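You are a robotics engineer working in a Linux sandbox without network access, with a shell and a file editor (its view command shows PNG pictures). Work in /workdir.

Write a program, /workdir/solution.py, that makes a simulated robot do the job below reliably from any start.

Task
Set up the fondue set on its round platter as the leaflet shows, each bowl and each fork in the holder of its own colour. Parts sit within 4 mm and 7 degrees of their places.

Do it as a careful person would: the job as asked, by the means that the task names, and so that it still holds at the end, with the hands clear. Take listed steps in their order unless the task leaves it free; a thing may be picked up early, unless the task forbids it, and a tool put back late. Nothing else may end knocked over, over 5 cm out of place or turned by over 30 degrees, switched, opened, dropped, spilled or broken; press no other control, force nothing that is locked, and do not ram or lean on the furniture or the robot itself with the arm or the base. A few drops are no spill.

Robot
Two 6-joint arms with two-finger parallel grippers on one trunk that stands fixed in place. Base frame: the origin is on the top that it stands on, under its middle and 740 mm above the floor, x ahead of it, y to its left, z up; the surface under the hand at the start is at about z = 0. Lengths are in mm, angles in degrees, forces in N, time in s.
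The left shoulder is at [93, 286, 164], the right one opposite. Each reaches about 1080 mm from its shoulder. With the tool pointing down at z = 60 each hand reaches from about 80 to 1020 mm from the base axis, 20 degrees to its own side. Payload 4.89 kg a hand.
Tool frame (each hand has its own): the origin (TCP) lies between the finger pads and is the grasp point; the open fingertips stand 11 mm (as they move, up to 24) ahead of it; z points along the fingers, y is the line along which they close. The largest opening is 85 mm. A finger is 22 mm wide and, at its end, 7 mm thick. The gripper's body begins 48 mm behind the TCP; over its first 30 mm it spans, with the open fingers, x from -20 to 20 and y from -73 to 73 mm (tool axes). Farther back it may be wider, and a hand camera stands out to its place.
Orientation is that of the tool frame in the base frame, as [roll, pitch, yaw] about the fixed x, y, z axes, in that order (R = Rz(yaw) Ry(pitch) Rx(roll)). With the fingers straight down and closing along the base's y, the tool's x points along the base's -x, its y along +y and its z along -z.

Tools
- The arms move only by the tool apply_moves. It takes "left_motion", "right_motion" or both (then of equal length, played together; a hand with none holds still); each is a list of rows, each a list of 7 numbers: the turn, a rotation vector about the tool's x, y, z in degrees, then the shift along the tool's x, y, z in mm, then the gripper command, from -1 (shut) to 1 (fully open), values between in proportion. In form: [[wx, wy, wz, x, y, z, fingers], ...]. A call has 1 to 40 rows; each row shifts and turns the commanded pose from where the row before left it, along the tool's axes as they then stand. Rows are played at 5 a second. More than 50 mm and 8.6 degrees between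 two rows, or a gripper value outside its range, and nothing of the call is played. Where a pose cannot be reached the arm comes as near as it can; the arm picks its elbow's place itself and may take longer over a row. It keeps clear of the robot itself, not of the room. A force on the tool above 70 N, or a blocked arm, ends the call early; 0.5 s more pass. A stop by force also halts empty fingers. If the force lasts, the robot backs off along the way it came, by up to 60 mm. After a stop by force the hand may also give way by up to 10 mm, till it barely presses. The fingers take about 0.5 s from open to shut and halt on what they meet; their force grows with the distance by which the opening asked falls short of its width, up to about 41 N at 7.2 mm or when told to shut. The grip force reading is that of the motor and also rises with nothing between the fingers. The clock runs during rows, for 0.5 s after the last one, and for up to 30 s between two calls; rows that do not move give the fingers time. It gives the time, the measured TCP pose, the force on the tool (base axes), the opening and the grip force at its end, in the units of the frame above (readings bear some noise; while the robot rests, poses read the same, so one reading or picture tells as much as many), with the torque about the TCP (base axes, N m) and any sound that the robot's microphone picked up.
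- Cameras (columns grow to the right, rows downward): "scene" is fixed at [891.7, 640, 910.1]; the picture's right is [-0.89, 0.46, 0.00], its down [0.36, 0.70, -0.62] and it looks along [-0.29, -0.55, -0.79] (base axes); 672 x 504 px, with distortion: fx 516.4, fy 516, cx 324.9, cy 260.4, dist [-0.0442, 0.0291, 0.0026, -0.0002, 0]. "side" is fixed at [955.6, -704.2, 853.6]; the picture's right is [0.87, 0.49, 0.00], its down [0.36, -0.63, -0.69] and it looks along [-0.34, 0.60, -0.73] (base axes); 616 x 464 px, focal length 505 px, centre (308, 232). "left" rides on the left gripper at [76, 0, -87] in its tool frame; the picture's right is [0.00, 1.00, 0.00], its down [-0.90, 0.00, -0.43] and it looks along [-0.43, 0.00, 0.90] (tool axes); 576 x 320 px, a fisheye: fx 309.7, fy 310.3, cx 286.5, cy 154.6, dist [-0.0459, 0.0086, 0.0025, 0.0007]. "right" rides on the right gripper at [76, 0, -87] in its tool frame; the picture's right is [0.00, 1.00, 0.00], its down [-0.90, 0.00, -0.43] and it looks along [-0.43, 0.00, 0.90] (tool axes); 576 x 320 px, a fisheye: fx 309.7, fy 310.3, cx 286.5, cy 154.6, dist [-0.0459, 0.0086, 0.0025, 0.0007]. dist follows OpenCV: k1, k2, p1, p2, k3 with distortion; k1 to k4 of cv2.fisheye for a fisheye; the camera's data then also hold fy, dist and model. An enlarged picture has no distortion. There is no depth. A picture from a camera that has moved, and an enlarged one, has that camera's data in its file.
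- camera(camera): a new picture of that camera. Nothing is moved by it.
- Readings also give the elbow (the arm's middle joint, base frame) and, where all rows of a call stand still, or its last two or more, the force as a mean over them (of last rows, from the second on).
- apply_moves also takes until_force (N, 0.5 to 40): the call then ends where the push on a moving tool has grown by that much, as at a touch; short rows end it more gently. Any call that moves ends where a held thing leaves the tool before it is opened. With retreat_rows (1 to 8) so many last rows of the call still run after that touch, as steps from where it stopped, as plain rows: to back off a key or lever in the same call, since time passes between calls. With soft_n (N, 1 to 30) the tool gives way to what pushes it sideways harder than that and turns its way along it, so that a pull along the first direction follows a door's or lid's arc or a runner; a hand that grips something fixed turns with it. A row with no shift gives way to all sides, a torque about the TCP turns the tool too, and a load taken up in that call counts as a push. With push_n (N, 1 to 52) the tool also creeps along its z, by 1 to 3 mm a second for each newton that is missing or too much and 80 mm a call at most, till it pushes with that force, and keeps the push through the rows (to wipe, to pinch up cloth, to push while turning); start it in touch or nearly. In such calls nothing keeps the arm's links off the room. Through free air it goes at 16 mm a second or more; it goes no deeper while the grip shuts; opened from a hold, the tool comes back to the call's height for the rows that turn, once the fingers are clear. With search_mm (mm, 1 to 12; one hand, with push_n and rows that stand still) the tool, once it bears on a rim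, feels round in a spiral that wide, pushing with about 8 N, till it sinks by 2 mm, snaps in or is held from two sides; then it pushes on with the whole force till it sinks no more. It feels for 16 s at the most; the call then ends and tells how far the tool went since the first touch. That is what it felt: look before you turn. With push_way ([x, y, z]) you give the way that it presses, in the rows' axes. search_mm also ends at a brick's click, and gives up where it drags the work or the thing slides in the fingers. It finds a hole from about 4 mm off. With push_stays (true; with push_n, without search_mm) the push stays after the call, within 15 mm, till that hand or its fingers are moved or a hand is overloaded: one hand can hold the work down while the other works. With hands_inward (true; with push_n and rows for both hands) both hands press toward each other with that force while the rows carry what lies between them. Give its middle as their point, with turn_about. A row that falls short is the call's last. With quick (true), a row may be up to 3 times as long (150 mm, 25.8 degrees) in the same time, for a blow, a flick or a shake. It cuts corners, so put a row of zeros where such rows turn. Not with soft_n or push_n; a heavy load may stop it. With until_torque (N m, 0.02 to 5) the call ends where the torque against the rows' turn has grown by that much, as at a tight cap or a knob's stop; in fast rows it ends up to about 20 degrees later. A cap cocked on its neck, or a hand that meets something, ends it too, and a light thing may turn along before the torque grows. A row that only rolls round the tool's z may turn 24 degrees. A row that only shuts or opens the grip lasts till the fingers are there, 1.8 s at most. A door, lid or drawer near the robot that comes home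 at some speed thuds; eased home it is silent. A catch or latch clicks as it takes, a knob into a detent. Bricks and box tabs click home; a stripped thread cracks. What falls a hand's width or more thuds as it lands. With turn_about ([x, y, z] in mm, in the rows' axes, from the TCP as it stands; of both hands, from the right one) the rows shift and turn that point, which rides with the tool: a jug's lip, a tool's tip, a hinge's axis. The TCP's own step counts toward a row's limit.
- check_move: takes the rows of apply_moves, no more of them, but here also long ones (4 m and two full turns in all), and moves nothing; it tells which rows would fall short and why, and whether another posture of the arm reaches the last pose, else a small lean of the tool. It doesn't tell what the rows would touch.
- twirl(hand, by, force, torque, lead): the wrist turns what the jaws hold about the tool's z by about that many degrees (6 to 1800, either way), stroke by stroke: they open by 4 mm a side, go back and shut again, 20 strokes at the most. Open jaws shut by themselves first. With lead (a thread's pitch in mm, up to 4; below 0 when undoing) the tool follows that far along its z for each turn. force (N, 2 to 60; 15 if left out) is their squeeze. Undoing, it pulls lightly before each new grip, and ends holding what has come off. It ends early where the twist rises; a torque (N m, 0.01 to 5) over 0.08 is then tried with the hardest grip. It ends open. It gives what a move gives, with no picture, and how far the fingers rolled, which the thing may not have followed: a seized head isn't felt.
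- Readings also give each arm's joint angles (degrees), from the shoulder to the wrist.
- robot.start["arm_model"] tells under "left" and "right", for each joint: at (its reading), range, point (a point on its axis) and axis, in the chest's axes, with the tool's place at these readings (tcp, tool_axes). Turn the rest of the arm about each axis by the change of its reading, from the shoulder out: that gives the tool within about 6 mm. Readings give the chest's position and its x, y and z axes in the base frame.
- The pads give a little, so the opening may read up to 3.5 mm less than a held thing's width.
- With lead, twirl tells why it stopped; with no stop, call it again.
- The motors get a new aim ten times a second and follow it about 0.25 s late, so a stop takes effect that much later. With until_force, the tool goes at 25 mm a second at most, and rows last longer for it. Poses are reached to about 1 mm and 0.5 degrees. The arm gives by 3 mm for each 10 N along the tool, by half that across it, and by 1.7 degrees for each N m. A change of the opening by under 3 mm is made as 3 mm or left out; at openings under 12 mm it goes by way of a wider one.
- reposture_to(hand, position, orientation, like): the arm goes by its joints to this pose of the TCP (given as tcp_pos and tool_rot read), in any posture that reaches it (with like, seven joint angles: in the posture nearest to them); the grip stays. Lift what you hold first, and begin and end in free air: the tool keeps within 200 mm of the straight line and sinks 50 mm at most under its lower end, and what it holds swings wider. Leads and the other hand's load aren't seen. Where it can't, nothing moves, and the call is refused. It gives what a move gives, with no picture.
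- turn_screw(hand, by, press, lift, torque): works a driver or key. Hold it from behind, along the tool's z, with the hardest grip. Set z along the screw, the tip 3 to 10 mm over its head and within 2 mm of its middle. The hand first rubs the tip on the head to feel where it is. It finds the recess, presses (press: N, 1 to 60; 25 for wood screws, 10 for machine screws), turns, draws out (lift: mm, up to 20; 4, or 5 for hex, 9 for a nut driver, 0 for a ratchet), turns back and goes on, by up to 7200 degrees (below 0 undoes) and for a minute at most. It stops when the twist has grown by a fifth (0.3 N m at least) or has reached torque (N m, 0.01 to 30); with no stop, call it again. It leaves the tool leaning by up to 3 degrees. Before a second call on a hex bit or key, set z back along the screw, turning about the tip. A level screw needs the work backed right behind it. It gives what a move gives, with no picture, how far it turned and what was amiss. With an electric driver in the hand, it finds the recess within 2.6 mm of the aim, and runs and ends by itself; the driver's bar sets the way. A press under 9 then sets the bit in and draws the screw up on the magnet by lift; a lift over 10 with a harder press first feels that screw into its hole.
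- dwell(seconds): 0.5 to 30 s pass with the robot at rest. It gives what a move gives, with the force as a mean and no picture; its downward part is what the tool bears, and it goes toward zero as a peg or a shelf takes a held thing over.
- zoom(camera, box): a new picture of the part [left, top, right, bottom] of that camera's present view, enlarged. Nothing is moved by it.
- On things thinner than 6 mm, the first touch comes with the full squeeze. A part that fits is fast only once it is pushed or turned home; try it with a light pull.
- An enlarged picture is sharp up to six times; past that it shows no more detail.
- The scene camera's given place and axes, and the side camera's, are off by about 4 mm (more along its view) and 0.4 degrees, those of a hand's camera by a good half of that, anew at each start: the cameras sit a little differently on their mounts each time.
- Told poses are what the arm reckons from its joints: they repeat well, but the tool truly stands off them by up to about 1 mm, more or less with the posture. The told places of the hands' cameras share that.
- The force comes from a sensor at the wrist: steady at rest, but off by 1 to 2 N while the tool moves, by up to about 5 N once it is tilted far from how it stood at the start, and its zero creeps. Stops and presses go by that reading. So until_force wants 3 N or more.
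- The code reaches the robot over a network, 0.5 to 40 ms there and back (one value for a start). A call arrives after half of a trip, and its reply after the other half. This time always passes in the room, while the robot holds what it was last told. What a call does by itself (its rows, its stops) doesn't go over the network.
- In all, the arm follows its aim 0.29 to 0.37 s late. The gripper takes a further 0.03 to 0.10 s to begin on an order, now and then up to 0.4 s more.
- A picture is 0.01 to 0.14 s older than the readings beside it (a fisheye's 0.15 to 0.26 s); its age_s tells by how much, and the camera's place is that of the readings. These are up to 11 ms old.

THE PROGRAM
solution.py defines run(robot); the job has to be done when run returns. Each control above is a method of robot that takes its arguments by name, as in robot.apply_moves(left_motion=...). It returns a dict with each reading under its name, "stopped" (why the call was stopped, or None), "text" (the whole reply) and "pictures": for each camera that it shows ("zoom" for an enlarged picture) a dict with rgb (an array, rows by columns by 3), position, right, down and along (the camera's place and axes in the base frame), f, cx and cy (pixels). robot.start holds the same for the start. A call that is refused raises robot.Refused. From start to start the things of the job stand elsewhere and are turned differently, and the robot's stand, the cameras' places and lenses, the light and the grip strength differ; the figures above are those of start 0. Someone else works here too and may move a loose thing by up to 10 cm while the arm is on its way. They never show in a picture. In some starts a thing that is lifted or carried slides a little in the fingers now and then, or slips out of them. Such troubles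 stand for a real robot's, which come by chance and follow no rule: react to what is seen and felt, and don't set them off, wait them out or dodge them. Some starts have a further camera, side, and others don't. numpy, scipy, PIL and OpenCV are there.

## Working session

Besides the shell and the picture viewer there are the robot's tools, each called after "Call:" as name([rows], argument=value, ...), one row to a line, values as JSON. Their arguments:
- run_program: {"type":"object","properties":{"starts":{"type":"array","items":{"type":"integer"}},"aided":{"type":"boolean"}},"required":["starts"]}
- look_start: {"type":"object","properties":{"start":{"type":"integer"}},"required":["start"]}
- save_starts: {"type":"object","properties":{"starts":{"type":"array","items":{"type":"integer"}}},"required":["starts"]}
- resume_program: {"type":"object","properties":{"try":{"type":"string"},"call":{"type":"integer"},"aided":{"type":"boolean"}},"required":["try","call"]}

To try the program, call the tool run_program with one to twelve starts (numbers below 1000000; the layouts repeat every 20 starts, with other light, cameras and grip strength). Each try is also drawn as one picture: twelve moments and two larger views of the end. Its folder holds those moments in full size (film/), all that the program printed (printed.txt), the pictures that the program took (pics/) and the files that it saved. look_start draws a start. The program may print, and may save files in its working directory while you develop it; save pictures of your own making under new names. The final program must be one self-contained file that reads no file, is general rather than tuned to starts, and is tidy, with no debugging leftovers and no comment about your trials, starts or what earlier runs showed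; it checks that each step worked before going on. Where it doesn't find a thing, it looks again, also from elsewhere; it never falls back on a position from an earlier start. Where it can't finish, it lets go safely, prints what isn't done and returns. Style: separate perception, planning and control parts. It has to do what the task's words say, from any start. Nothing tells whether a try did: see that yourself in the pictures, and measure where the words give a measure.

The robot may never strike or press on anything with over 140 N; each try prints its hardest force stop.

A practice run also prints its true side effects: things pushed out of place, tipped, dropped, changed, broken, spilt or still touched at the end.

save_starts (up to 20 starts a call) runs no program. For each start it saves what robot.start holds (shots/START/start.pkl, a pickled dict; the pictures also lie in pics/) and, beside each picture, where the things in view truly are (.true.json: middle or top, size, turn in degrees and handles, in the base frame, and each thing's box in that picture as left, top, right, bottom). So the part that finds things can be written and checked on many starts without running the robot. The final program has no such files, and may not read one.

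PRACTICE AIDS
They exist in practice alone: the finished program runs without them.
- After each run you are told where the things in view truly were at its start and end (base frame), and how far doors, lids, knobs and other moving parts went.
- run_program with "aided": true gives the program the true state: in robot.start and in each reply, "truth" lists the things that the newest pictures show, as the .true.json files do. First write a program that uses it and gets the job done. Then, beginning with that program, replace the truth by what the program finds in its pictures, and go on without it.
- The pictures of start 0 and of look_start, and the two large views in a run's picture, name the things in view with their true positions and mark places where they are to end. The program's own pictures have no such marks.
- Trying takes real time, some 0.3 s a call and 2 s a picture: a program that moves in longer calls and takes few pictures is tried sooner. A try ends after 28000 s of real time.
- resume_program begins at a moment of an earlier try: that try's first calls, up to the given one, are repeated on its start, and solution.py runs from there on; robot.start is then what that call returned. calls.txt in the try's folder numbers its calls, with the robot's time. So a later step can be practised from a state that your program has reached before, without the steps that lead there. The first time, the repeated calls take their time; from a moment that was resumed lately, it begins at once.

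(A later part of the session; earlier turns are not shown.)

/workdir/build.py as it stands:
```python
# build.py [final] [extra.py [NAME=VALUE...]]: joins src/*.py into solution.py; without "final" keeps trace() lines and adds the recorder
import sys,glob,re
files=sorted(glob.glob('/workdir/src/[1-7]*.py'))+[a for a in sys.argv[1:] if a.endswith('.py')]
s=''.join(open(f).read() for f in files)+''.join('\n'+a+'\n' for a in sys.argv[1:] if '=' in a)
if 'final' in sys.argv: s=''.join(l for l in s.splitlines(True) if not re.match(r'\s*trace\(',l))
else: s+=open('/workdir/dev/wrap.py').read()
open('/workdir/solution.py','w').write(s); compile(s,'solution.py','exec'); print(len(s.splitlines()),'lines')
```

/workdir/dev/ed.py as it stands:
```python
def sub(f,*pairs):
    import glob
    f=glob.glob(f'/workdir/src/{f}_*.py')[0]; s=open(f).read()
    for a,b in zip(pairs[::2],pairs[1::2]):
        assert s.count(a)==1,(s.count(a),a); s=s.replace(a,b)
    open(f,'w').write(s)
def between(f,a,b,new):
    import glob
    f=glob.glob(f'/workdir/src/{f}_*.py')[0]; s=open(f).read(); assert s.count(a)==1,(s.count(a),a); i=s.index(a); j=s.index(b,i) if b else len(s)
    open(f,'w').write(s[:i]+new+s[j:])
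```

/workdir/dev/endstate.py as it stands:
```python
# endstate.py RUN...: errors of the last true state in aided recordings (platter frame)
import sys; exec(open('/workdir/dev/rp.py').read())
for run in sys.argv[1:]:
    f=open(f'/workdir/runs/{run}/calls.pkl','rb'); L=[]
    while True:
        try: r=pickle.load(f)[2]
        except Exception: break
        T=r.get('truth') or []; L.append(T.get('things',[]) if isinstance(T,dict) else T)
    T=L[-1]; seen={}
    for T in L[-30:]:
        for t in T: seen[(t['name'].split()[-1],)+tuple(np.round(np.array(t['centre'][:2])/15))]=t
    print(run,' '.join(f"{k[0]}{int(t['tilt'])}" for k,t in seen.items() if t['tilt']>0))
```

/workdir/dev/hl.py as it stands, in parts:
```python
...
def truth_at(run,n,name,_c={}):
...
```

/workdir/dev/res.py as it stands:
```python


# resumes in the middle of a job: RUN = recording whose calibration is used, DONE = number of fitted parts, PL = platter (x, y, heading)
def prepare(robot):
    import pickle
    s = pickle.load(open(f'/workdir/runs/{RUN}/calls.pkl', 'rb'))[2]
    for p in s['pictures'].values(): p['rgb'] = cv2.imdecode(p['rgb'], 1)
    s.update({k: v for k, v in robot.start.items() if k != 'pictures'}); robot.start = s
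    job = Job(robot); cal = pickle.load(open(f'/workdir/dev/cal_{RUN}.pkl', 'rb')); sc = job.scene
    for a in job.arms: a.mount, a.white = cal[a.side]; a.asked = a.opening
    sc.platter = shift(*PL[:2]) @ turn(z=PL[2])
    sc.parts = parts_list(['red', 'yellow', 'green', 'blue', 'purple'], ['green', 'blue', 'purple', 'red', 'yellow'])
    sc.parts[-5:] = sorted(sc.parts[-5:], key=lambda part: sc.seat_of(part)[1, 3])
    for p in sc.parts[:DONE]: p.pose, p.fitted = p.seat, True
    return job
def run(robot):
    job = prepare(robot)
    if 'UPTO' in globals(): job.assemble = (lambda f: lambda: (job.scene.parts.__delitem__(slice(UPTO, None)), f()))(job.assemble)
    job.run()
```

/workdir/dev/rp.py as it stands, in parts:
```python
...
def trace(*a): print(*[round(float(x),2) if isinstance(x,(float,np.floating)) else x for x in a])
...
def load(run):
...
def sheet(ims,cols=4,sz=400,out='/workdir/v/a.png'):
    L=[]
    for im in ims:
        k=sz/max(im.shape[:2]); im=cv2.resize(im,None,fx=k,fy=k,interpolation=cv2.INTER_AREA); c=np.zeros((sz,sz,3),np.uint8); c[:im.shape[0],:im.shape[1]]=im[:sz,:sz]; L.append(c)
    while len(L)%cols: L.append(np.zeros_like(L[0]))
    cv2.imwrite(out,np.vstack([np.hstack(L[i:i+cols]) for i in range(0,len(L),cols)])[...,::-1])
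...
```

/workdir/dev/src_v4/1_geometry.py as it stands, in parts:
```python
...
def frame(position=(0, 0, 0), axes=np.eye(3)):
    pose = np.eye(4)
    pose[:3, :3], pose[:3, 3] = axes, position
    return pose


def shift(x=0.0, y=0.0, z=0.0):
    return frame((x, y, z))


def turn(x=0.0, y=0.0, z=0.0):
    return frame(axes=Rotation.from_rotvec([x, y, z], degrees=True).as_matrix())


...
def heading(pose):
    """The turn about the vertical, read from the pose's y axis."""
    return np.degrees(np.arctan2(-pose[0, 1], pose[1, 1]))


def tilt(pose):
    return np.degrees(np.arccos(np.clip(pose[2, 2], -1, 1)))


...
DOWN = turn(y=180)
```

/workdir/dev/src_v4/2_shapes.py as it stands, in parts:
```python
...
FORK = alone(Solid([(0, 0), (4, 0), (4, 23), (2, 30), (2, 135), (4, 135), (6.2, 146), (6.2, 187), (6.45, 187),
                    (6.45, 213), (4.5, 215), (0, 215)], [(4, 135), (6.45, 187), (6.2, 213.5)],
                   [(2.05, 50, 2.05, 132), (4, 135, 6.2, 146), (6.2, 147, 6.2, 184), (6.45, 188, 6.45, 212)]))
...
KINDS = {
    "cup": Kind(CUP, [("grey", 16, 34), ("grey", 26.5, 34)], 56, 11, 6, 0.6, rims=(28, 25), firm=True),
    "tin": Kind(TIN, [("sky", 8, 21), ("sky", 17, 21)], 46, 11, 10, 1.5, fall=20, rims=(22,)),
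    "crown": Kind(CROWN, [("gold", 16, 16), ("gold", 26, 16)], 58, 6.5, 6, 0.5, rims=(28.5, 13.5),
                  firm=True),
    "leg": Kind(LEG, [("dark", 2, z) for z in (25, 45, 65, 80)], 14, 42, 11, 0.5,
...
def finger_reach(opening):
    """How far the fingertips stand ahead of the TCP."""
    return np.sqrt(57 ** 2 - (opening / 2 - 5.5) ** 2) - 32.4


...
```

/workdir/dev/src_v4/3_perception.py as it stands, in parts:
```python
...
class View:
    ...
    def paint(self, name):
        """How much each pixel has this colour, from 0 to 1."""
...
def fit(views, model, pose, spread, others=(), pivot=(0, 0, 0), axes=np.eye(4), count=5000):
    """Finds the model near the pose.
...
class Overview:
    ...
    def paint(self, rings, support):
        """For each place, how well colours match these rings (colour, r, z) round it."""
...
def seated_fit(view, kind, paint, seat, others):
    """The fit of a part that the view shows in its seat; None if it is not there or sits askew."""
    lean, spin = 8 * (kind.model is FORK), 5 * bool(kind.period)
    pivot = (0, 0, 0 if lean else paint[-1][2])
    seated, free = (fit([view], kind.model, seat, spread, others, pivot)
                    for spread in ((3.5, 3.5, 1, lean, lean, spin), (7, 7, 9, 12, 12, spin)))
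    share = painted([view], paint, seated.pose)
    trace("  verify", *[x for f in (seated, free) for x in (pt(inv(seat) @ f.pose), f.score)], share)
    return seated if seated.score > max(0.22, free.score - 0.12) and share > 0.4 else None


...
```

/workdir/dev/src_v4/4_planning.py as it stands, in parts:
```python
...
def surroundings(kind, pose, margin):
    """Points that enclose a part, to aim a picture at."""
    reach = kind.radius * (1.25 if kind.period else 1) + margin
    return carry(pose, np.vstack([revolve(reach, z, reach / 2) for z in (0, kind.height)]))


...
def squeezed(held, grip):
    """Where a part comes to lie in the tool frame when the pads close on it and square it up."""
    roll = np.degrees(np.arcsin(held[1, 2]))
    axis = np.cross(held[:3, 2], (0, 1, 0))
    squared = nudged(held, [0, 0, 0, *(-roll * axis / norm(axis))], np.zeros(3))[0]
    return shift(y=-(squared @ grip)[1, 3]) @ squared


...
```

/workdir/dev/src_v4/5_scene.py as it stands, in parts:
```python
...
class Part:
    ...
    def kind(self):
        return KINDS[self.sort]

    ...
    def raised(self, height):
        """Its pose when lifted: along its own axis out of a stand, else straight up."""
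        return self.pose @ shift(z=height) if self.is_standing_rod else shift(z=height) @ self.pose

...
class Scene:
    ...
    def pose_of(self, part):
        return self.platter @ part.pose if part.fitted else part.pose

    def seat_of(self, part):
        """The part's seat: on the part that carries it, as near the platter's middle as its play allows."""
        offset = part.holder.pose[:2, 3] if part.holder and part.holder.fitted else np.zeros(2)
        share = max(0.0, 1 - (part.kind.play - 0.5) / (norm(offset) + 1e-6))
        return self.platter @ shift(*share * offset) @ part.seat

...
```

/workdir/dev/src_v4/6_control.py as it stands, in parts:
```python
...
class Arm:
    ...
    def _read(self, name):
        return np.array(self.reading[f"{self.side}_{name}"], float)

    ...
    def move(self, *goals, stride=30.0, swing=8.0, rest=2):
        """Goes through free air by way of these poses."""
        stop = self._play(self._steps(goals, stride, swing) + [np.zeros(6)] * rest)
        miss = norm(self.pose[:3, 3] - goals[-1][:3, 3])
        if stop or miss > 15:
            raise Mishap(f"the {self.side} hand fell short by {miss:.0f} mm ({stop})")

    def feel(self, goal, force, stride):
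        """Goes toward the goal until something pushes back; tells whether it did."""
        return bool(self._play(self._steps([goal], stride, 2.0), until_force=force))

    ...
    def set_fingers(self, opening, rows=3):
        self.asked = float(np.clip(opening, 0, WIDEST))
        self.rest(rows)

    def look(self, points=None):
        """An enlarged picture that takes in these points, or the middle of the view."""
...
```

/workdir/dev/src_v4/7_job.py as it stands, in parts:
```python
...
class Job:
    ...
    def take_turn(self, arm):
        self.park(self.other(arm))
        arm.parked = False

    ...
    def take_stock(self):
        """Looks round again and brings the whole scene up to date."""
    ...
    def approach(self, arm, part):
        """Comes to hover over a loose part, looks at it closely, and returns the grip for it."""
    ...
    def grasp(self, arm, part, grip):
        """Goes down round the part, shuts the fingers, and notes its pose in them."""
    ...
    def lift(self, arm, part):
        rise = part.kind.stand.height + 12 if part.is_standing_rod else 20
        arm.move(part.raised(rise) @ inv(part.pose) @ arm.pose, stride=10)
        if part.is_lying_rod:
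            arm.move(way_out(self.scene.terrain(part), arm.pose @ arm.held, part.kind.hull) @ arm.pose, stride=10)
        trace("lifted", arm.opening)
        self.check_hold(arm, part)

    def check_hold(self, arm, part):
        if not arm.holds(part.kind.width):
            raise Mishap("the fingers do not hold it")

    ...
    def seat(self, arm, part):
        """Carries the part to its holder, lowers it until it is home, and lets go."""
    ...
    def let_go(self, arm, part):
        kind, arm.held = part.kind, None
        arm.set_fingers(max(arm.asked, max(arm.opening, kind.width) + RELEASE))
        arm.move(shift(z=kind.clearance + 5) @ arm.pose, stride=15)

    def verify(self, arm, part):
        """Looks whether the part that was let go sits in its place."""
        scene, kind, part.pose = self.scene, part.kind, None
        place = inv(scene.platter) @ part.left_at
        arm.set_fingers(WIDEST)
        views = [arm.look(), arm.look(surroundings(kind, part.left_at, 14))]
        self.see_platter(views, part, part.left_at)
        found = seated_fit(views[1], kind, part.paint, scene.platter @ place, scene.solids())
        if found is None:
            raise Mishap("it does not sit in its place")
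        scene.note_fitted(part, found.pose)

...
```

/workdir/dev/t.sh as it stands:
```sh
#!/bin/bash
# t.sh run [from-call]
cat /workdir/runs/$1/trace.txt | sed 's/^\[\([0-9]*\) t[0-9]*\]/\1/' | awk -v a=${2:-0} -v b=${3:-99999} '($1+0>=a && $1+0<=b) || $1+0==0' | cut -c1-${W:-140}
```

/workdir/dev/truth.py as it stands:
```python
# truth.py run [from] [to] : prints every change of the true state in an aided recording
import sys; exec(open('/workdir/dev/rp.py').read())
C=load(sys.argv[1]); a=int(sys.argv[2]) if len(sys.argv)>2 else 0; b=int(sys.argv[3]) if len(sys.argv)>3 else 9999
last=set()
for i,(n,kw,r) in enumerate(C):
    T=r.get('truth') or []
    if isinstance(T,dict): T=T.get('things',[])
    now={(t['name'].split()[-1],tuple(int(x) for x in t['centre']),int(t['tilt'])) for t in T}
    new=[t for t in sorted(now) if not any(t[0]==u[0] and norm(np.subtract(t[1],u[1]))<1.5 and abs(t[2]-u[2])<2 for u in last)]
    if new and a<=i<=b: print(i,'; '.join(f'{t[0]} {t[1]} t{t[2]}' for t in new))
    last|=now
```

```bash
cd /workdir && grep -n -A9 "def lean" dev/src_v3/7_job.py; grep -n "lean=" dev/src_v3/2_shapes.py; for s in 1 2 4 5 11 12; do echo -n "$s: "; grep verify runs/022_start$s/trace.txt | tail -5 | sed -E 's/.*verify \(([^ ]+) ([^ ]+) [^ ]+ h[^ ]+ (t[0-9.]+)\).*/\1,\2 \3;/' | tr '\n' ' '; echo; done; python3 dev/endstate.py 022_start2 022_start4 022_start11 022_start12 021_start7 021_start9; python3 - <<'E'
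exec(open('/workdir/dev/hl.py').read())
print(truth_at('025_start14',352,'fork')[0])
C=load('025_start14'); print(C[346][2]['text'][:900])
ims=[C[i][2]['pictures']['zoom']['rgb'] for i in (342,352,406,416)]
sheet(ims,4,400)
E
```

```text
295:    def lean(self, arm, part):
296-        """Leans a fork outward along the row of its tines; let go upright, it would topple into a steeper lean."""
297-        pivot = arm.pose @ arm.held @ shift(z=10)
298-        outward = np.sign(pivot[:2, 1] @ (pivot - self.scene.platter)[:2, 3])
299-        trace("    lean", pt(pivot), outward)
300-        arm.move(shift(z=0.5) @ pivot @ turn(x=-outward * part.kind.lean) @ inv(pivot) @ arm.pose, stride=2)
301-
302-    def seat(self, arm, part):
303-        """Carries the part to its holder, lowers it until it is home, and lets go."""
304-        scene, kind = self.scene, part.kind
221:                 stand=post(11, 70), bar=(187, 215), waist=151, lean=3.2),
1: 1.0,3.4 t0.0; 1.6,-1.0 t0.0; 0.2,1.3 t4.6; -0.6,1.9 t6.0; 1.6,1.5 t6.2; 
2: -1.4,0.9 t6.4; -0.6,1.9 t5.9; -1.5,0.5 t3.3; -0.3,0.6 t3.1; -2.0,0.4 t3.3; 
4: -0.1,-0.2 t4.4; -0.7,1.4 t5.7; -0.2,-0.0 t3.6; -1.6,-1.0 t5.7; -1.5,-1.6 t5.6; 
5: 0.3,-0.4 t0.0; 0.4,-0.3 t0.0; -0.8,-0.6 t0.0; 1.0,-1.5 t0.0; 1.3,0.2 t0.0; 
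11: 0.5,0.8 t4.2; 1.3,1.1 t5.4; 1.1,1.4 t6.0; -2.6,-0.2 t11.5; -1.6,-1.9 t5.5; 
12: -1.2,1.2 t6.4; 1.0,1.5 t5.8; -0.3,-0.2 t3.9; 0.5,-0.1 t3.8; 1.3,-1.2 t6.6; 
022_start2 fork6 fork7 fork3
022_start4 fork6 fork5 fork4
022_start11 fork6 fork4 fork7
022_start12 fork6 fork7 fork4
021_start7 fork7 fork7
021_start9 fork2 fork7 fork7
{'name': 'fondue fork', 'centre': [629.0, 442.0, 119.0], 'size': [13.0, 13.0, 215.0], 'yaw': 90.0, 'tilt': 5, 'foot_top_z': [12.0, 227.0]}
time: 670.7
left_tcp_pos: [606.5, -113.2, 215.9]
left_tool_rot: [179.9, 0.1, 135.8]
left_force: [-0.6, -0.1, 1.3]
left_moment: [-0.05, -0.1, 0.02]
left_grip_width: 12.3
left_grip_force: 28.4
left_joint angles: [34.2, 38.0, 0.0, 58.1, 96.1, 90.1, -10.0]
left_elbow: [271.9, 267.0, 499.1]
right_tcp_pos: [482.7, -480.6, 359.9]
right_tool_rot: [179.8, -25.6, -179.5]
right_force: [1.6, -0.1, -0.8]
right_moment: [0.0, 0.24, -0.01]
right_grip_width: 85.1
right_grip_force: 0.0
right_joint angles: [-21.2, 4.2, 0.0, 81.2, 61.4, 99.0, -19.7]
right_elbow: [92.0, -425.0, 588.0]
left joints allow a turn about the tool's z of: [160.0, -180.0]
chest position: [-0.0, -0.1, 164.2]
chest axes: [[1.0, 0.0, 0.0], [0.0, 1.0, 0.0], [0.0, 0.0, 1.0]]
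stopped in row 8 (left hand): the force on the tool changed by as much as was asked; the commanded pose now lies on the row's line, as far along as the tool got
```

View /workdir/v/a.png

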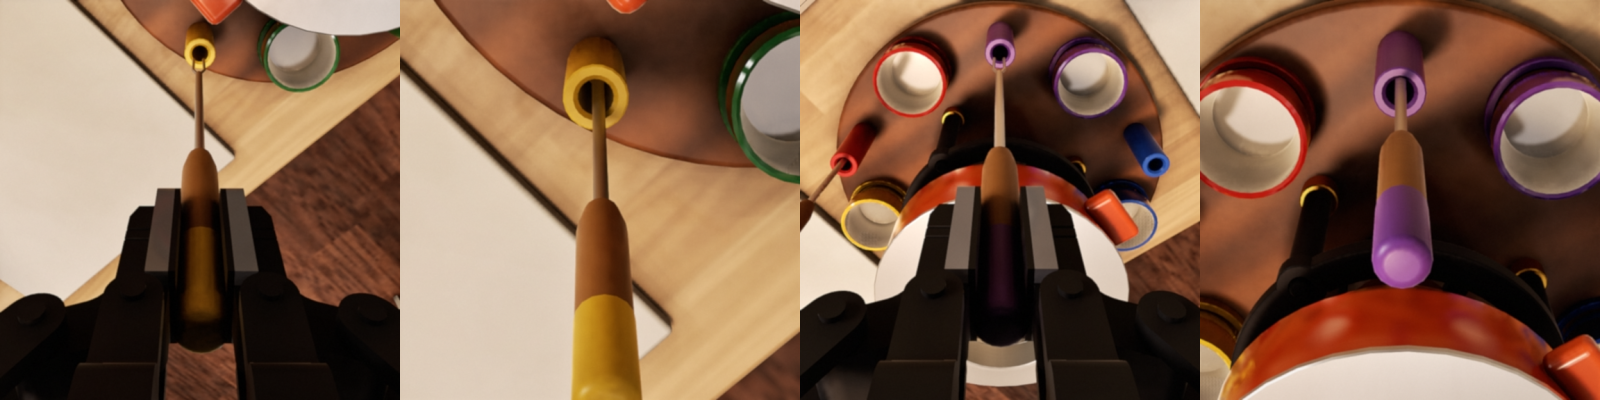

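```bash
cd /workdir && cat dev/dump_all.py; W=120 sh dev/t.sh 025_start14 318 346; sed -n 326,334p runs/025_start14/calls.txt | cut -c1-120; python3 dev/dump_all.py 025_start14 2>&1 | tail -3; ls dev/cal_025*
```

```text
# dump_all.py RUN... : stores the calibrated camera mounts and whites of recorded runs (by replaying the calibration)
import sys,os
os.environ['OMP_NUM_THREADS']='1'; os.environ['OPENBLAS_NUM_THREADS']='1'
exec(open('/workdir/dev/rp.py').read())
cv2.setNumThreads(1)
Job.locate=lambda s,v: None
for run in sys.argv[1:]:
    job,V,C=replay(run,'survey')
    pickle.dump({a.side:(a.mount,a.white) for a in job.arms},open(f'/workdir/dev/cal_{run}.pkl','wb')); del job,V,C
318 at grip False [-0.4  0.6 -0.2]
319   confirm (-0.0 0.4 0.9 h-0.0 t0.2) 0.54 0.97
321 lifted 4.4
321 seat (593.5 40.4 208.4 h-32.1 t0.1) 0.0
324   held [-0.8  0.5 -0.8] [-0.  -0.2 -0.6] 0.54 [-1.   0.4 -1.2] [-0.3 -0.4 -0.2] 0.54
324   platter (572.2 8.2 -0.2 h-2.1 t0.0) [37.9 34.8]
324   holder [ 0.4 -0.1] 0.24
326     gap True [-0.1  0.1  0.8]
331   platter (572.2 8.1 -0.3 h-2.1 t0.0) [37.4 36.3]
331   holder [ 0.2 -0.3] 0.14
331   verify (-0.1 0.3 -0.1 h0.0 t0.0) 0.57 (-0.1 0.3 -0.1 h0.0 t0.1) 0.57 0.98
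331 grip yellow fork (559.8 441.7 203.4 h0.0 t0.0) 0.0
335 inspect yellow fork (543.3 442.1 9.1 h0.0 t4.9) [49.4 61.8] 0.99
335 grip yellow fork (560.3 442.2 205.0 h0.0 t4.9) -5.0
337 at grip False [ 0.   0.7 -0.4]
338   confirm (0.1 -0.1 0.1 h-0.0 t0.0) 0.51 0.98
340 lifted 12.3
340 seat (606.7 -113.1 218.8 h-43.9 t0.1) 0.0
343   held fork [ 0.7 -0.  -0.8] 0.5
343   platter (571.9 8.2 -0.5 h-2.1 t0.0) [44.4 40.9]
346     gap True [ 0.1 -0.2 -1.8]
326 624.0 s apply_moves
327 625.5 s apply_moves
328 627.7 s apply_moves
329 629.4 s apply_moves
330 629.4 s zoom
331 629.5 s zoom
332 636.2 s apply_moves
333 636.2 s zoom
334 639.1 s apply_moves
calibrated left (78.2 -0.8 -88.3 h89.9 t25.4) (572.2 8.2 -0.0 h-2.2 t0.0)
calibrated right (75.7 1.0 -88.0 h90.1 t25.2) (572.6 7.7 -0.0 h-2.3 t0.0)
dev/cal_025_start14.pkl
```

```bash
cd /workdir && cat > dev/j3.py <<'E'


def run(robot):
    job = prepare(robot); job.take_stock(); sc = job.scene; arm = job.arms[0]
    VARS = eval(VARIANTS); state = {}
    def truth(part):
        T = arm.reading.get('truth') or []; T = T['things'] if isinstance(T, dict) else T
        t = [x for x in T if 'fork' in x['name'] and norm(np.subtract(x['centre'][:2], sc.seat_of(part)[:2, 3])) < 40]
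        return (t[0]['tilt'], t[0]['centre'][2], t[0]['yaw']) if t else None
    def lean(arm, part):
        way, angle, out, up, touch = state['v']
        f0 = arm._read('force')
        foot = frame((arm.pose @ arm.held)[:3, 3]) @ turn(z=heading(arm.pose) + (90 if way == 'y' else 0))
        outward = np.sign(foot[:2, 0] @ (foot - sc.platter)[:2, 3])
        leant = foot @ shift(outward * out, 0, up) @ turn(y=outward * angle)
        arm.move(shift(z=up) @ arm.pose, leant @ inv(foot) @ arm.pose, stride=2)
        f1 = foot[:3, :3].T @ (arm._read('force') - f0) * [outward, 1, 1]
        if touch: arm.feel(shift(z=-8) @ arm.pose, touch, 1.0)
        state['log'] = (f1, foot[:3, :3].T @ (arm._read('force') - f0) * [outward, 1, 1], truth(part))
    job.lean = lean
    k = 0
    for part in sc.parts[14:14 + FORKS]:
        for trial in range(TRIALS):
            state['v'] = VARS[k % len(VARS)]; k += 1
            try:
                if not trial:
                    job.take_turn(arm); grip = job.approach(arm, part); job.grasp(arm, part, grip); job.lift(arm, part); job.seat(arm, part)
                else:
                    pose = sc.pose_of(part); part.fitted = False
                    grip = shift(z=KINDS['fork'].tips + 8) @ DOWN @ shift(z=8 - finger_reach(13))
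                    pose = pose @ turn(z=heading(arm.pose) - heading(pose)); part.pose = pose
                    arm.asked = 34
                    arm.move(part.raised(part.kind.clearance - 14) @ grip, rest=0)
                    arm.move(pose @ grip, stride=8)
                    arm.held = squeezed(inv(arm.pose) @ pose, grip); arm.set_fingers(1, 4); job.check_hold(arm, part)
                    goal = sc.seat_of(part); goal = goal @ turn(z=heading(arm.pose) - heading(goal))
                    arm.move(shift(z=3) @ arm.pose, shift(z=4) @ goal @ inv(arm.held), stride=4)
                    arm.feel(shift(z=-8) @ goal @ inv(arm.held), 5, 1.5)
                    lean(arm, part); part.left_at = goal; job.let_go(arm, part)
                job.verify(arm, part)
                e = turn(z=-heading(arm.pose)) @ frame(axes=sc.pose_of(part)[:3, :3])
                trace('TRIAL', part.colour, trial, state['v'], 't%.1f' % tilt(e), np.degrees(e[:2, 2]), *state['log'], truth(part))
            except Mishap as m:
                trace('TRIAL mishap', m); return
E
python3 build.py dev/res.py dev/j3.py "RUN='025_start14'" DONE=14 "PL=(572.4,8,-2.2)" FORKS=3 TRIALS=14 "VARIANTS='[(\"x\",3,1.5,.5,0),(\"x\",3,1.5,1.5,4),(\"x\",1.5,3.3,1.5,4),(\"x\",1.5,3.3,.5,0),(\"y\",3,1.5,1.5,4),(\"y\",5,-1,1.5,4)]'"
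```

```text
1891 lines
```

Call:
resume_program(try="025_start14", call=329, aided=true)

```text
start 14: the program ran to its end; ended at 1227 s after 344 calls; force stops 0; side effects: none; picture: runs/026_start14/film.png
truly, at the start (base frame, mm): fondue platter middle [573.0, 8.0, 41.0], turned 88.0 degrees; burner cup middle [423.0, -208.0, 29.0], turned 90.0 degrees; fuel gel tin middle [510.0, -205.0, 23.0], turned 90.0 degrees; burner crown middle [729.0, -386.0, 15.0], turned -104.0 degrees; trivet leg middle [680.0, 292.0, 59.0], turned 90.0 degrees; trivet leg middle [680.0, 338.0, 59.0], turned 90.0 degrees; trivet leg middle [680.0, 384.0, 59.0], turned 90.0 degrees; trivet ring middle [633.0, -255.0, 17.0], turned 90.0 degrees; fondue pan middle [475.0, -365.0, 48.0], turned 135.0 degrees; splash guard middle [465.0, 355.0, 25.0], turned 90.0 degrees; sauce bowl middle [507.0, 214.0, 30.0], turned 90.0 degrees; fondue fork middle [629.0, 442.0, 119.0], turned 90.0 degrees; sauce bowl middle [585.0, 379.0, 30.0], turned 103.0 degrees; fondue fork middle [553.0, 442.0, 119.0], turned 90.0 degrees; sauce bowl middle [680.0, 214.0, 30.0], turned 90.0 degrees; fondue fork middle [705.0, 442.0, 119.0], turned 90.0 degrees
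truly, at the end (base frame, mm): fondue platter middle [573.0, 8.0, 41.0], turned 88.0 degrees; burner cup middle [573.0, 8.0, 39.0], turned 102.0 degrees; fuel gel tin middle [572.0, 8.0, 37.0], turned 106.0 degrees; burner crown middle [574.0, 7.0, 58.0], turned -64.0 degrees; trivet leg middle [504.0, 10.0, 69.0], turned 103.0 degrees; trivet leg middle [604.0, -52.0, 69.0], turned -17.0 degrees; trivet leg middle [609.0, 66.0, 69.0], turned -77.0 degrees; trivet ring middle [570.0, 8.0, 109.0], turned 87.0 degrees; fondue pan middle [572.0, 7.0, 144.0], turned -92.0 degrees; splash guard middle [572.0, 9.0, 186.0], turned 59.0 degrees; sauce bowl middle [455.0, 13.0, 40.0], turned 88.0 degrees; fondue fork middle [475.0, -70.0, 129.0], turned 40.0 degrees; sauce bowl middle [531.0, -103.0, 40.0], turned 128.0 degrees; fondue fork middle [615.0, -120.0, 129.0], turned 47.0 degrees; sauce bowl middle [665.0, -65.0, 40.0], turned 97.0 degrees; fondue fork middle [705.0, 442.0, 119.0], turned 90.0 degrees
calls 344 sim 1227.4 cpu 45
```

```bash
cd /workdir; grep TRIAL runs/026_start14/trace.txt | sed 's/^\[\([0-9]*\) t[0-9]*\] TRIAL/\1/' | cut -c1-170
```

```text
53 yellow 0 ('x', 3, 1.5, 0.5, 0) t6.4 [6.4 0.5] [ 0.3 -0.1 -1.4] [ 0.3 -0.1 -1.4] (4, 130.0, 45.0) (7, 129.0, 46.0)
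65 yellow 1 ('x', 3, 1.5, 1.5, 4) t6.5 [6.5 0.3] [-0.3  0.   0.1] [-0.2  0.4  0.5] (4, 129.0, 46.0) (7, 129.0, 43.0)
77 yellow 2 ('x', 1.5, 3.3, 1.5, 4) t2.6 [2.6 0.2] [-0.7  0.  -0.2] [-0.1  0.2 -0.3] (2, 130.0, 46.0) (2, 130.0, 46.0)
88 yellow 3 ('x', 1.5, 3.3, 0.5, 0) t6.3 [6.2 0.8] [-1.3  0.4 -0.7] [-1.3  0.4 -0.7] (2, 130.0, 46.0) (7, 129.0, 50.0)
100 yellow 4 ('y', 3, 1.5, 1.5, 4) t3.3 [ 0.6 -3.2] [-0.7  0.1 -0.8] [-1.   0.1 -0.7] (3, 130.0, 50.0) (3, 130.0, 50.0)
112 yellow 5 ('y', 5, -1, 1.5, 4) t5.4 [ 0.4 -5.4] [ 0.  -0.1 -1. ] [-0.1 -0.4  0. ] (5, 129.0, 50.0) (6, 129.0, 50.0)
123 yellow 6 ('x', 3, 1.5, 0.5, 0) t6.3 [6.3 0.7] [-1.1  1.4 -0.7] [-1.1  1.4 -0.7] (4, 130.0, 50.0) (7, 129.0, 50.0)
135 yellow 7 ('x', 3, 1.5, 1.5, 4) t6.4 [6.3 0.7] [-0.8 -0.3 -1.3] [-0.7  0.1 -0.2] (4, 129.0, 49.0) (7, 129.0, 49.0)
147 yellow 8 ('x', 1.5, 3.3, 1.5, 4) t2.5 [2.5 0.3] [-0.9 -0.6 -0.9] [-0.5 -0.2 -0.1] (2, 130.0, 49.0) (2, 130.0, 49.0)
158 yellow 9 ('x', 1.5, 3.3, 0.5, 0) t2.1 [2.1 0.2] [-1.9  0.5 -0.7] [-1.9  0.5 -0.7] (2, 130.0, 49.0) (2, 130.0, 49.0)
170 yellow 10 ('y', 3, 1.5, 1.5, 4) t3.5 [ 0.1 -3.5] [-1.3 -0.1 -0.8] [0.1 0.  0.2] (3, 130.0, 49.0) (3, 130.0, 49.0)
182 yellow 11 ('y', 5, -1, 1.5, 4) t5.5 [ 0.3 -5.5] [-0.6 -0.1 -1.6] [-0.1 -0.1 -0.5] (5, 129.0, 49.0) (6, 129.0, 49.0)
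193 yellow 12 ('x', 3, 1.5, 0.5, 0) t3.6 [3.6 0.6] [-1.4 -0.1  0.1] [-1.4 -0.1  0.1] (3, 129.0, 50.0) (4, 129.0, 50.0)
205 yellow 13 ('x', 3, 1.5, 1.5, 4) t6.4 [6.3 0.5] [-1.1  0.2 -0.8] [-0.9  0.1  0. ] (3, 129.0, 49.0) (7, 129.0, 47.0)
228 red 0 ('x', 1.5, 3.3, 1.5, 4) t2.3 [ 2.3 -0.1] [-0.3  0.4 -1.2] [-0.4  0.  -0.4] (2, 130.0, 34.0) (2, 130.0, 34.0)
239 red 1 ('x', 1.5, 3.3, 0.5, 0) t2.1 [2.1 0.1] [-1.6  0.3 -0.7] [-1.6  0.3 -0.7] (2, 130.0, 35.0) (2, 130.0, 35.0)
251 red 2 ('y', 3, 1.5, 1.5, 4) t3.4 [ 0.4 -3.4] [-1.4  0.1 -0.2] [-0.9  0.1  0.5] (3, 130.0, 35.0) (3, 130.0, 35.0)
263 red 3 ('y', 5, -1, 1.5, 4) t5.8 [ 0.  -5.8] [-1.  -0.2 -0.9] [-0.9  0.   0.3] (5, 129.0, 35.0) (6, 129.0, 35.0)
274 red 4 ('x', 3, 1.5, 0.5, 0) t6.9 [-6.8 -0.6] [-1.7 -0.2 -1.4] [-1.7 -0.2 -1.4] (3, 130.0, 35.0) (7, 129.0, 35.0)
286 red 5 ('x', 3, 1.5, 1.5, 4) t4.1 [4.  0.2] [-1.8  0.2 -1. ] [-0.1  0.2 -0.9] (4, 129.0, 36.0) (4, 129.0, 36.0)
298 red 6 ('x', 1.5, 3.3, 1.5, 4) t2.4 [2.4 0.1] [-2.  -0.2 -0.2] [-0.8 -0.4  0.9] (2, 130.0, 36.0) (2, 130.0, 36.0)
309 red 7 ('x', 1.5, 3.3, 0.5, 0) t2.7 [2.7 0.3] [-1.7  0.2 -0.3] [-1.7  0.2 -0.3] (2, 130.0, 36.0) (3, 130.0, 36.0)
321 red 8 ('y', 3, 1.5, 1.5, 4) t4.9 [ 0.4 -4.9] [-2.3  0.3 -1.1] [-1.6 -0.1 -0.1] (4, 130.0, 36.0) (5, 129.0, 38.0)
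333 red 9 ('y', 5, -1, 1.5, 4) t6.3 [-0.9 -6.2] [ 0.1  0.4 -0.6] [ 0.1  0.4 -0.2] (5, 129.0, 38.0) (6, 129.0, 40.0)
344 mishap it does not sit in its place
```

```bash
cd /workdir && W=150 sh dev/t.sh 026_start14 270 275;  W=150 sh dev/t.sh 026_start14 340 345; python3 dev/truth.py 026_start14 336 345; python3 - <<'E'
exec(open('/workdir/dev/hl.py').read())
C=load('026_start14')
ims=[C[i][2]['pictures']['zoom']['rgb'] for i in (273,274,343,344)]
sheet(ims,4,360)
E
```

```text
274   platter (572.3 8.2 -0.5 h-2.2 t0.0) [32.4 48.3]
274   verify (2.1 -0.2 -0.1 h0.0 t6.9) 0.49 (3.6 0.5 -0.5 h0.1 t13.1) 0.25 0.98
274 TRIAL red 4 ('x', 3, 1.5, 0.5, 0) t6.9 [-6.8 -0.6] [-1.7 -0.2 -1.4] [-1.7 -0.2 -1.4] (3, 130.0, 35.0) (7, 129.0, 35.0)
344   platter (572.0 8.4 -0.6 h-2.2 t0.0) [31.8 51.5]
344   verify (-0.4 -0.8 0.0 h0.1 t5.4) 0.28 (2.9 -0.7 -0.2 h-0.0 t8.5) 0.54 0.0
344 TRIAL mishap it does not sit in its place
340 fork (475, -70, 129) t7
```

View /workdir/v/a.png

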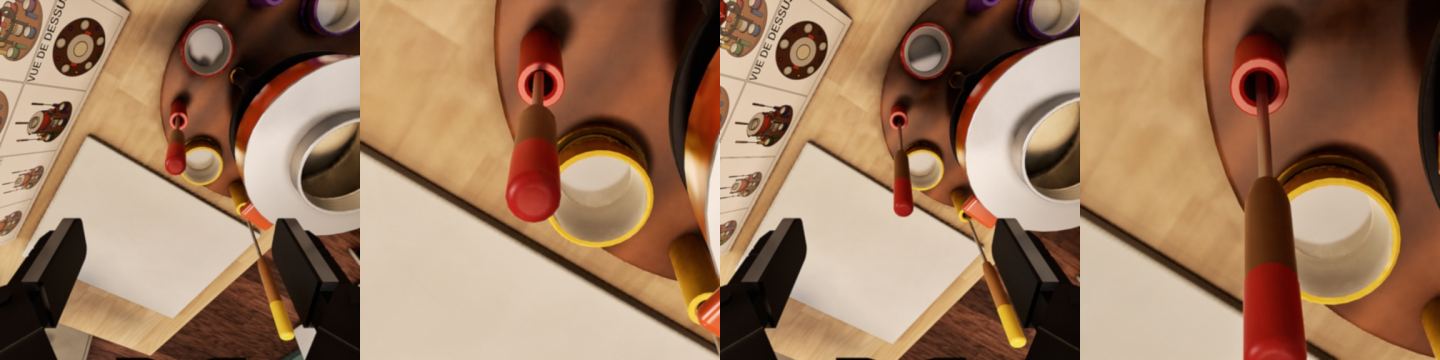

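```bash
cd /workdir && cat > /tmp/e.py <<'E'
exec(open('/workdir/dev/ed.py').read())
sub(3,'''    lean, spin = 8 * (kind.model is FORK), 5 * bool(kind.period)
    pivot = (0, 0, 0 if lean else paint[-1][2])
    seated, free = (fit([view], kind.model, seat, spread, others, pivot)
''','''    lean, spin = 9 * bool(kind.lean), 5 * bool(kind.period)
    pivot = (0, 0, kind.depth / 2 if lean else paint[-1][2])
    seated, free = (fit([view], kind.model, seat, spread, others, pivot, count=9000)
''')
sub(7,'''arm.look(surroundings(kind, part.left_at, 14))]''','''arm.look(surroundings(kind, part.left_at, 28 if kind.lean else 14))]''')
E
python3 /tmp/e.py; sed -i 's/goal = sc.seat_of(part); goal = goal @/goal = shift(*np.random.normal(0, .5, 2)) @ sc.seat_of(part); goal = goal @/' dev/j3.py
python3 build.py dev/res.py dev/j3.py "RUN='025_start14'" DONE=14 "PL=(572.4,8,-2.2)" FORKS=5 TRIALS=11 "VARIANTS='[(\"x\",1.3,3.8,1.5,4),(\"y\",2.4,2.4,1.5,4)]'"
```

```text
1891 lines
```

Call:
resume_program(try="025_start14", call=329, aided=true)

```text
start 14: the program ran to its end; ended at 1747 s after 647 calls; force stops 0; side effects: none; picture: runs/027_start14/film.png
truly, at the start (base frame, mm): fondue platter middle [573.0, 8.0, 41.0], turned 88.0 degrees; burner cup middle [423.0, -208.0, 29.0], turned 90.0 degrees; fuel gel tin middle [510.0, -205.0, 23.0], turned 90.0 degrees; burner crown middle [729.0, -386.0, 15.0], turned -104.0 degrees; trivet leg middle [680.0, 292.0, 59.0], turned 90.0 degrees; trivet leg middle [680.0, 338.0, 59.0], turned 90.0 degrees; trivet leg middle [680.0, 384.0, 59.0], turned 90.0 degrees; trivet ring middle [633.0, -255.0, 17.0], turned 90.0 degrees; fondue pan middle [475.0, -365.0, 48.0], turned 135.0 degrees; splash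 guard middle [465.0, 355.0, 25.0], turned 90.0 degrees; sauce bowl middle [507.0, 214.0, 30.0], turned 90.0 degrees; fondue fork middle [629.0, 442.0, 119.0], turned 90.0 degrees; sauce bowl middle [585.0, 379.0, 30.0], turned 103.0 degrees; fondue fork middle [553.0, 442.0, 119.0], turned 90.0 degrees; sauce bowl middle [680.0, 214.0, 30.0], turned 90.0 degrees; fondue fork middle [705.0, 442.0, 119.0], turned 90.0 degrees
truly, at the end (base frame, mm): fondue platter middle [573.0, 8.0, 41.0], turned 88.0 degrees; burner cup middle [573.0, 8.0, 39.0], turned 102.0 degrees; burner crown middle [574.0, 7.0, 58.0], turned -64.0 degrees; trivet leg middle [504.0, 10.0, 69.0], turned 103.0 degrees; trivet leg middle [604.0, -52.0, 69.0], turned -17.0 degrees; trivet leg middle [609.0, 66.0, 69.0], turned -77.0 degrees; trivet ring middle [570.0, 8.0, 109.0], turned 87.0 degrees; fondue pan middle [572.0, 7.0, 144.0], turned -92.0 degrees; splash guard middle [572.0, 9.0, 186.0], turned 59.0 degrees; sauce bowl middle [455.0, 13.0, 40.0], turned 88.0 degrees; fondue fork middle [461.0, -66.0, 129.0], turned 39.0 degrees; sauce bowl middle [531.0, -103.0, 40.0], turned 128.0 degrees; fondue fork middle [612.0, -117.0, 129.0], turned 51.0 degrees; sauce bowl middle [665.0, -65.0, 40.0], turned 97.0 degrees; fondue fork middle [704.0, 0.0, 130.0], turned 59.0 degrees; sauce bowl middle [671.0, 73.0, 40.0], turned 139.0 degrees
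calls 647 sim 1747.2 cpu 73
```

```bash
cd /workdir; grep TRIAL runs/027_start14/trace.txt | sed 's/^\[\([0-9]*\) t[0-9]*\] TRIAL/\1/; s/, [0-9.]*, [0-9.]*, 1.5, 4)//' | sort -k4,4 -s | cut -c1-130
```

```text
54 yellow 0 ('x' t2.1 [2.1 0.1] [-0.9  0.5 -0.8] [-0.1  0.2 -0.2] (2, 130.0, 46.0) (2, 130.0, 46.0)
78 yellow 2 ('x' t1.9 [ 1.9 -0.1] [-0.2  0.8 -0.4] [0.1 0.1 0.6] (2, 130.0, 46.0) (2, 130.0, 46.0)
102 yellow 4 ('x' t2.0 [ 2. -0.] [-1.9 -0.6 -0.6] [-0.9 -0.3 -0.1] (2, 130.0, 47.0) (2, 130.0, 47.0)
126 yellow 6 ('x' t2.6 [2.6 0.2] [-2.1  0.7 -0.9] [-0.8  0.6  0.1] (2, 130.0, 49.0) (2, 130.0, 49.0)
150 yellow 8 ('x' t2.3 [ 2.3 -0. ] [-1.5 -0.3 -0.9] [-0.4  0.3  0.1] (2, 130.0, 50.0) (2, 130.0, 50.0)
174 yellow 10 ('x' t2.6 [2.6 0.4] [-1.5 -0.7 -0.6] [-1.   0.3  0.4] (2, 130.0, 51.0) (2, 130.0, 52.0)
209 red 1 ('x' t2.2 [-2.2 -0. ] [-1.  -0.3 -0.4] [-0.3 -0.1  0.4] (2, 130.0, 34.0) (2, 130.0, 34.0)
233 red 3 ('x' t2.5 [2.5 0.1] [-1.5  0.8 -0.5] [-0.2  0.2  0.1] (2, 130.0, 34.0) (2, 130.0, 34.0)
257 red 5 ('x' t2.1 [-2.1 -0. ] [-1.8  0.9  0. ] [-0.5  0.5  0.1] (2, 130.0, 35.0) (2, 130.0, 35.0)
281 red 7 ('x' t6.1 [ 6.1 -0.2] [-1.8  0.4  0.3] [-0.4  0.5  0.8] (2, 130.0, 36.0) (6, 129.0, 39.0)
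305 red 9 ('x' t2.9 [-2.7 -1.1] [-1.1 -0.1 -1. ] [-0.2  0.3  0. ] (1, 130.0, 39.0) (3, 130.0, 38.0)
339 green 0 ('x' t1.8 [ 1.8 -0. ] [-0.2  0.1 -1.4] [-0.1  0.  -0.5] (2, 130.0, 58.0) (2, 130.0, 58.0)
363 green 2 ('x' t2.5 [ 2.4 -0.2] [-1.3 -0.2 -1. ] [-0.6 -0.  -0.2] (2, 130.0, 58.0) (2, 130.0, 58.0)
387 green 4 ('x' t1.9 [ 1.9 -0.2] [-0.5  0.2 -1. ] [-0.4  0.  -0.2] (2, 130.0, 58.0) (2, 130.0, 58.0)
411 green 6 ('x' t2.1 [ 2.1 -0.1] [-1.4 -0.9 -1. ] [-0.6 -0.4  0. ] (2, 130.0, 59.0) (2, 130.0, 59.0)
435 green 8 ('x' t2.3 [2.3 0. ] [-1.5 -0.5 -1.1] [-0.7 -0.1 -0.1] (2, 130.0, 59.0) (2, 130.0, 59.0)
459 green 10 ('x' t2.0 [ 2. -0.] [-1.4 -0.2 -0.9] [-1.  -0.5 -0.1] (2, 130.0, 59.0) (2, 130.0, 59.0)
493 purple 1 ('x' t2.5 [-2.5 -0. ] [-0.3  0.2 -0.8] [-0.3  0.5 -0.5] None None
517 purple 3 ('x' t2.2 [-2.2  0. ] [-0.7 -0.4 -0.4] [-0.5 -0.2  0.2] None None
541 purple 5 ('x' t1.9 [-1.9  0. ] [-0.6  0.6 -1.1] [-0.4  0.2 -0.4] None None
565 purple 7 ('x' t1.9 [-1.9  0. ] [-1.7 -0.1 -0.8] [-0.3  0.7  0.3] None None
589 purple 9 ('x' t1.9 [-1.9 -0. ] [-1.3 -0.5 -0.8] [-0.7 -0.2  0. ] None None
623 blue 0 ('x' t2.4 [-2.4 -0. ] [-0.6 -0.2 -1.1] [-0.8 -0.4 -0.4] None None
66 yellow 1 ('y' t3.0 [-0.1 -3. ] [-2.  -0.4 -1.1] [-1.1 -0.1  0.1] (3, 130.0, 46.0) (3, 130.0, 46.0)
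90 yellow 3 ('y' t2.8 [-0.1 -2.8] [-2.4  0.1 -0.8] [-1.6 -0.3 -0.3] (3, 130.0, 47.0) (3, 130.0, 47.0)
114 yellow 5 ('y' t3.0 [ 0. -3.] [-1.2 -0.4 -0.6] [-0.7 -0.3  0. ] (3, 130.0, 48.0) (3, 130.0, 48.0)
138 yellow 7 ('y' t2.7 [-0.  -2.7] [-0.5  0.2 -0.5] [-0.1  0.2  0.4] (3, 130.0, 49.0) (3, 130.0, 49.0)
162 yellow 9 ('y' t2.6 [ 0.1 -2.6] [-1.2  0.2 -0.6] [-0.6 -0.1  0.3] (3, 130.0, 51.0) (3, 130.0, 51.0)
197 red 0 ('y' t4.2 [ 0.1 -4.2] [-2.1 -0.9 -0.7] [-1.  -0.4 -0.5] (3, 130.0, 34.0) (4, 129.0, 34.0)
221 red 2 ('y' t2.6 [ 0.1 -2.6] [-1.5 -0.1 -0.6] [-0.8 -0.2  0.3] (3, 130.0, 34.0) (3, 130.0, 34.0)
245 red 4 ('y' t2.7 [ 0.1 -2.7] [-0.2 -0.1 -0.4] [0.  0.1 0. ] (3, 130.0, 34.0) (3, 130.0, 34.0)
269 red 6 ('y' t3.3 [ 0.2 -3.3] [-0.3 -0.4 -0.4] [-0.2 -0.2  0.4] (3, 130.0, 35.0) (3, 130.0, 35.0)
293 red 8 ('y' t2.7 [ 0.1 -2.7] [-1.4 -0.7 -1.1] [-0.6 -0.2 -0.3] (3, 130.0, 39.0) (3, 130.0, 39.0)
317 red 10 ('y' t2.9 [ 0.2 -2.9] [-2.   0.1 -0.5] [-1.1  0.1 -0.1] (3, 130.0, 38.0) (3, 130.0, 38.0)
351 green 1 ('y' t3.4 [0.1 3.4] [-1.6 -0.2 -1.3] [-0.3  0.8 -0.1] (3, 130.0, 58.0) (3, 130.0, 58.0)
375 green 3 ('y' t2.5 [0.  2.5] [-0.4  0.4 -0.3] [-0.2  0.2  0.1] (3, 130.0, 58.0) (3, 130.0, 58.0)
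399 green 5 ('y' t3.5 [-0.2  3.5] [-2.1 -0.4 -0.9] [-1.2 -0.4 -0.6] (3, 130.0, 59.0) (4, 130.0, 59.0)
423 green 7 ('y' t5.5 [-0.2  5.5] [-1.6  0.9 -0.4] [-1.3  0.6  0.1] (3, 130.0, 60.0) (6, 129.0, 59.0)
447 green 9 ('y' t2.7 [-0.4  2.7] [-1.4  0.4 -1. ] [-1.1  0.   0.1] (3, 130.0, 59.0) (3, 130.0, 59.0)
481 purple 0 ('y' t5.7 [0.4 5.7] [-1.9  0.  -0.4] [-1.1 -0.2  0. ] None None
505 purple 2 ('y' t2.7 [ 0.3 -2.6] [-1.8 -0.2 -0.8] [-1.4 -0.3 -0.5] None None
529 purple 4 ('y' t3.8 [ 0.6 -3.7] [-1.8  0.4 -0.6] [-1.   0.2  0. ] None None
553 purple 6 ('y' t2.8 [ 0.6 -2.7] [-1.6 -0.6 -1. ] [-1.1 -0.1  0.1] None None
577 purple 8 ('y' t3.1 [ 0.9 -2.9] [-1.6  0.  -0.9] [-1.2 -0.5 -0.5] None None
601 purple 10 ('y' t2.7 [ 0.4 -2.7] [-2.2 -0.5 -0.8] [-1.3 -0.4  0. ] None None
635 blue 1 ('y' t5.5 [0.1 5.5] [-1.8  0.2 -0.9] [-1.1 -0.2 -0.2] None None
647 mishap it does not sit in its place
```

```bash
cd /workdir && W=150 sh dev/t.sh 027_start14 635 647; python3 - <<'E'
exec(open('/workdir/dev/hl.py').read())
C=load('027_start14')
ims=[C[i][2]['pictures']['zoom']['rgb'] for i in (634,635,646,647)]
sheet(ims,4,360)
for i in range(636,646): print(i,C[i][2]['left_tcp_pos'],C[i][2]['left_tool_rot'],C[i][2]['left_force'],C[i][2]['left_grip_width'])
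E
```

```text
635   platter (572.0 8.0 0.3 h-2.2 t0.0) [41. 42.]
635   verify (-0.9 -1.4 0.1 h0.0 t5.5) 0.54 (-1.2 -1.6 -1.1 h0.0 t5.6) 0.55 0.98
635 TRIAL blue 1 ('y', 2.4, 2.4, 1.5, 4) t5.5 [0.1 5.5] [-1.8  0.2 -0.9] [-1.1 -0.2 -0.2] None None
647   platter (572.3 7.9 0.3 h-2.2 t0.0) [42.3 49.1]
647   verify (-0.2 0.0 -0.0 h-0.0 t2.9) 0.51 (6.0 2.1 0.2 h0.1 t10.5) 0.68 0.98
647 TRIAL mishap it does not sit in its place
636 [622.2, 147.1, 270.7] [-174.5, -0.1, 159.9] [-0.9, 0.5, 0.4] 33.7
637 [620.2, 143.3, 217.9] [-174.5, -0.1, 159.9] [-0.9, 0.2, 0.2] 33.7
638 [620.3, 142.8, 218.1] [-174.4, -0.2, 159.8] [-3.1, -2.0, 2.4] 12.3
639 [616.6, 126.5, 221.6] [-180.0, -0.1, 159.9] [-0.7, 0.1, -0.4] 12.3
640 [616.0, 126.0, 218.7] [-180.0, -0.1, 159.8] [-1.0, 0.5, 0.7] 12.3
641 [623.3, 123.4, 219.8] [-179.9, -1.2, 159.9] [-2.5, 0.7, -0.1] 12.3
642 [623.8, 123.2, 218.6] [-179.9, -1.0, 159.9] [-1.0, 0.4, 0.6] 12.3
643 [623.8, 123.1, 218.6] [179.8, -1.4, 159.9] [-1.3, 0.6, 0.0] 21.1
644 [623.9, 123.0, 289.6] [179.8, -1.4, 159.9] [-0.6, 0.2, -0.3] 21.1
645 [623.9, 123.1, 289.5] [179.8, -1.4, 159.9] [-0.7, 0.2, 0.0] 85.1
```

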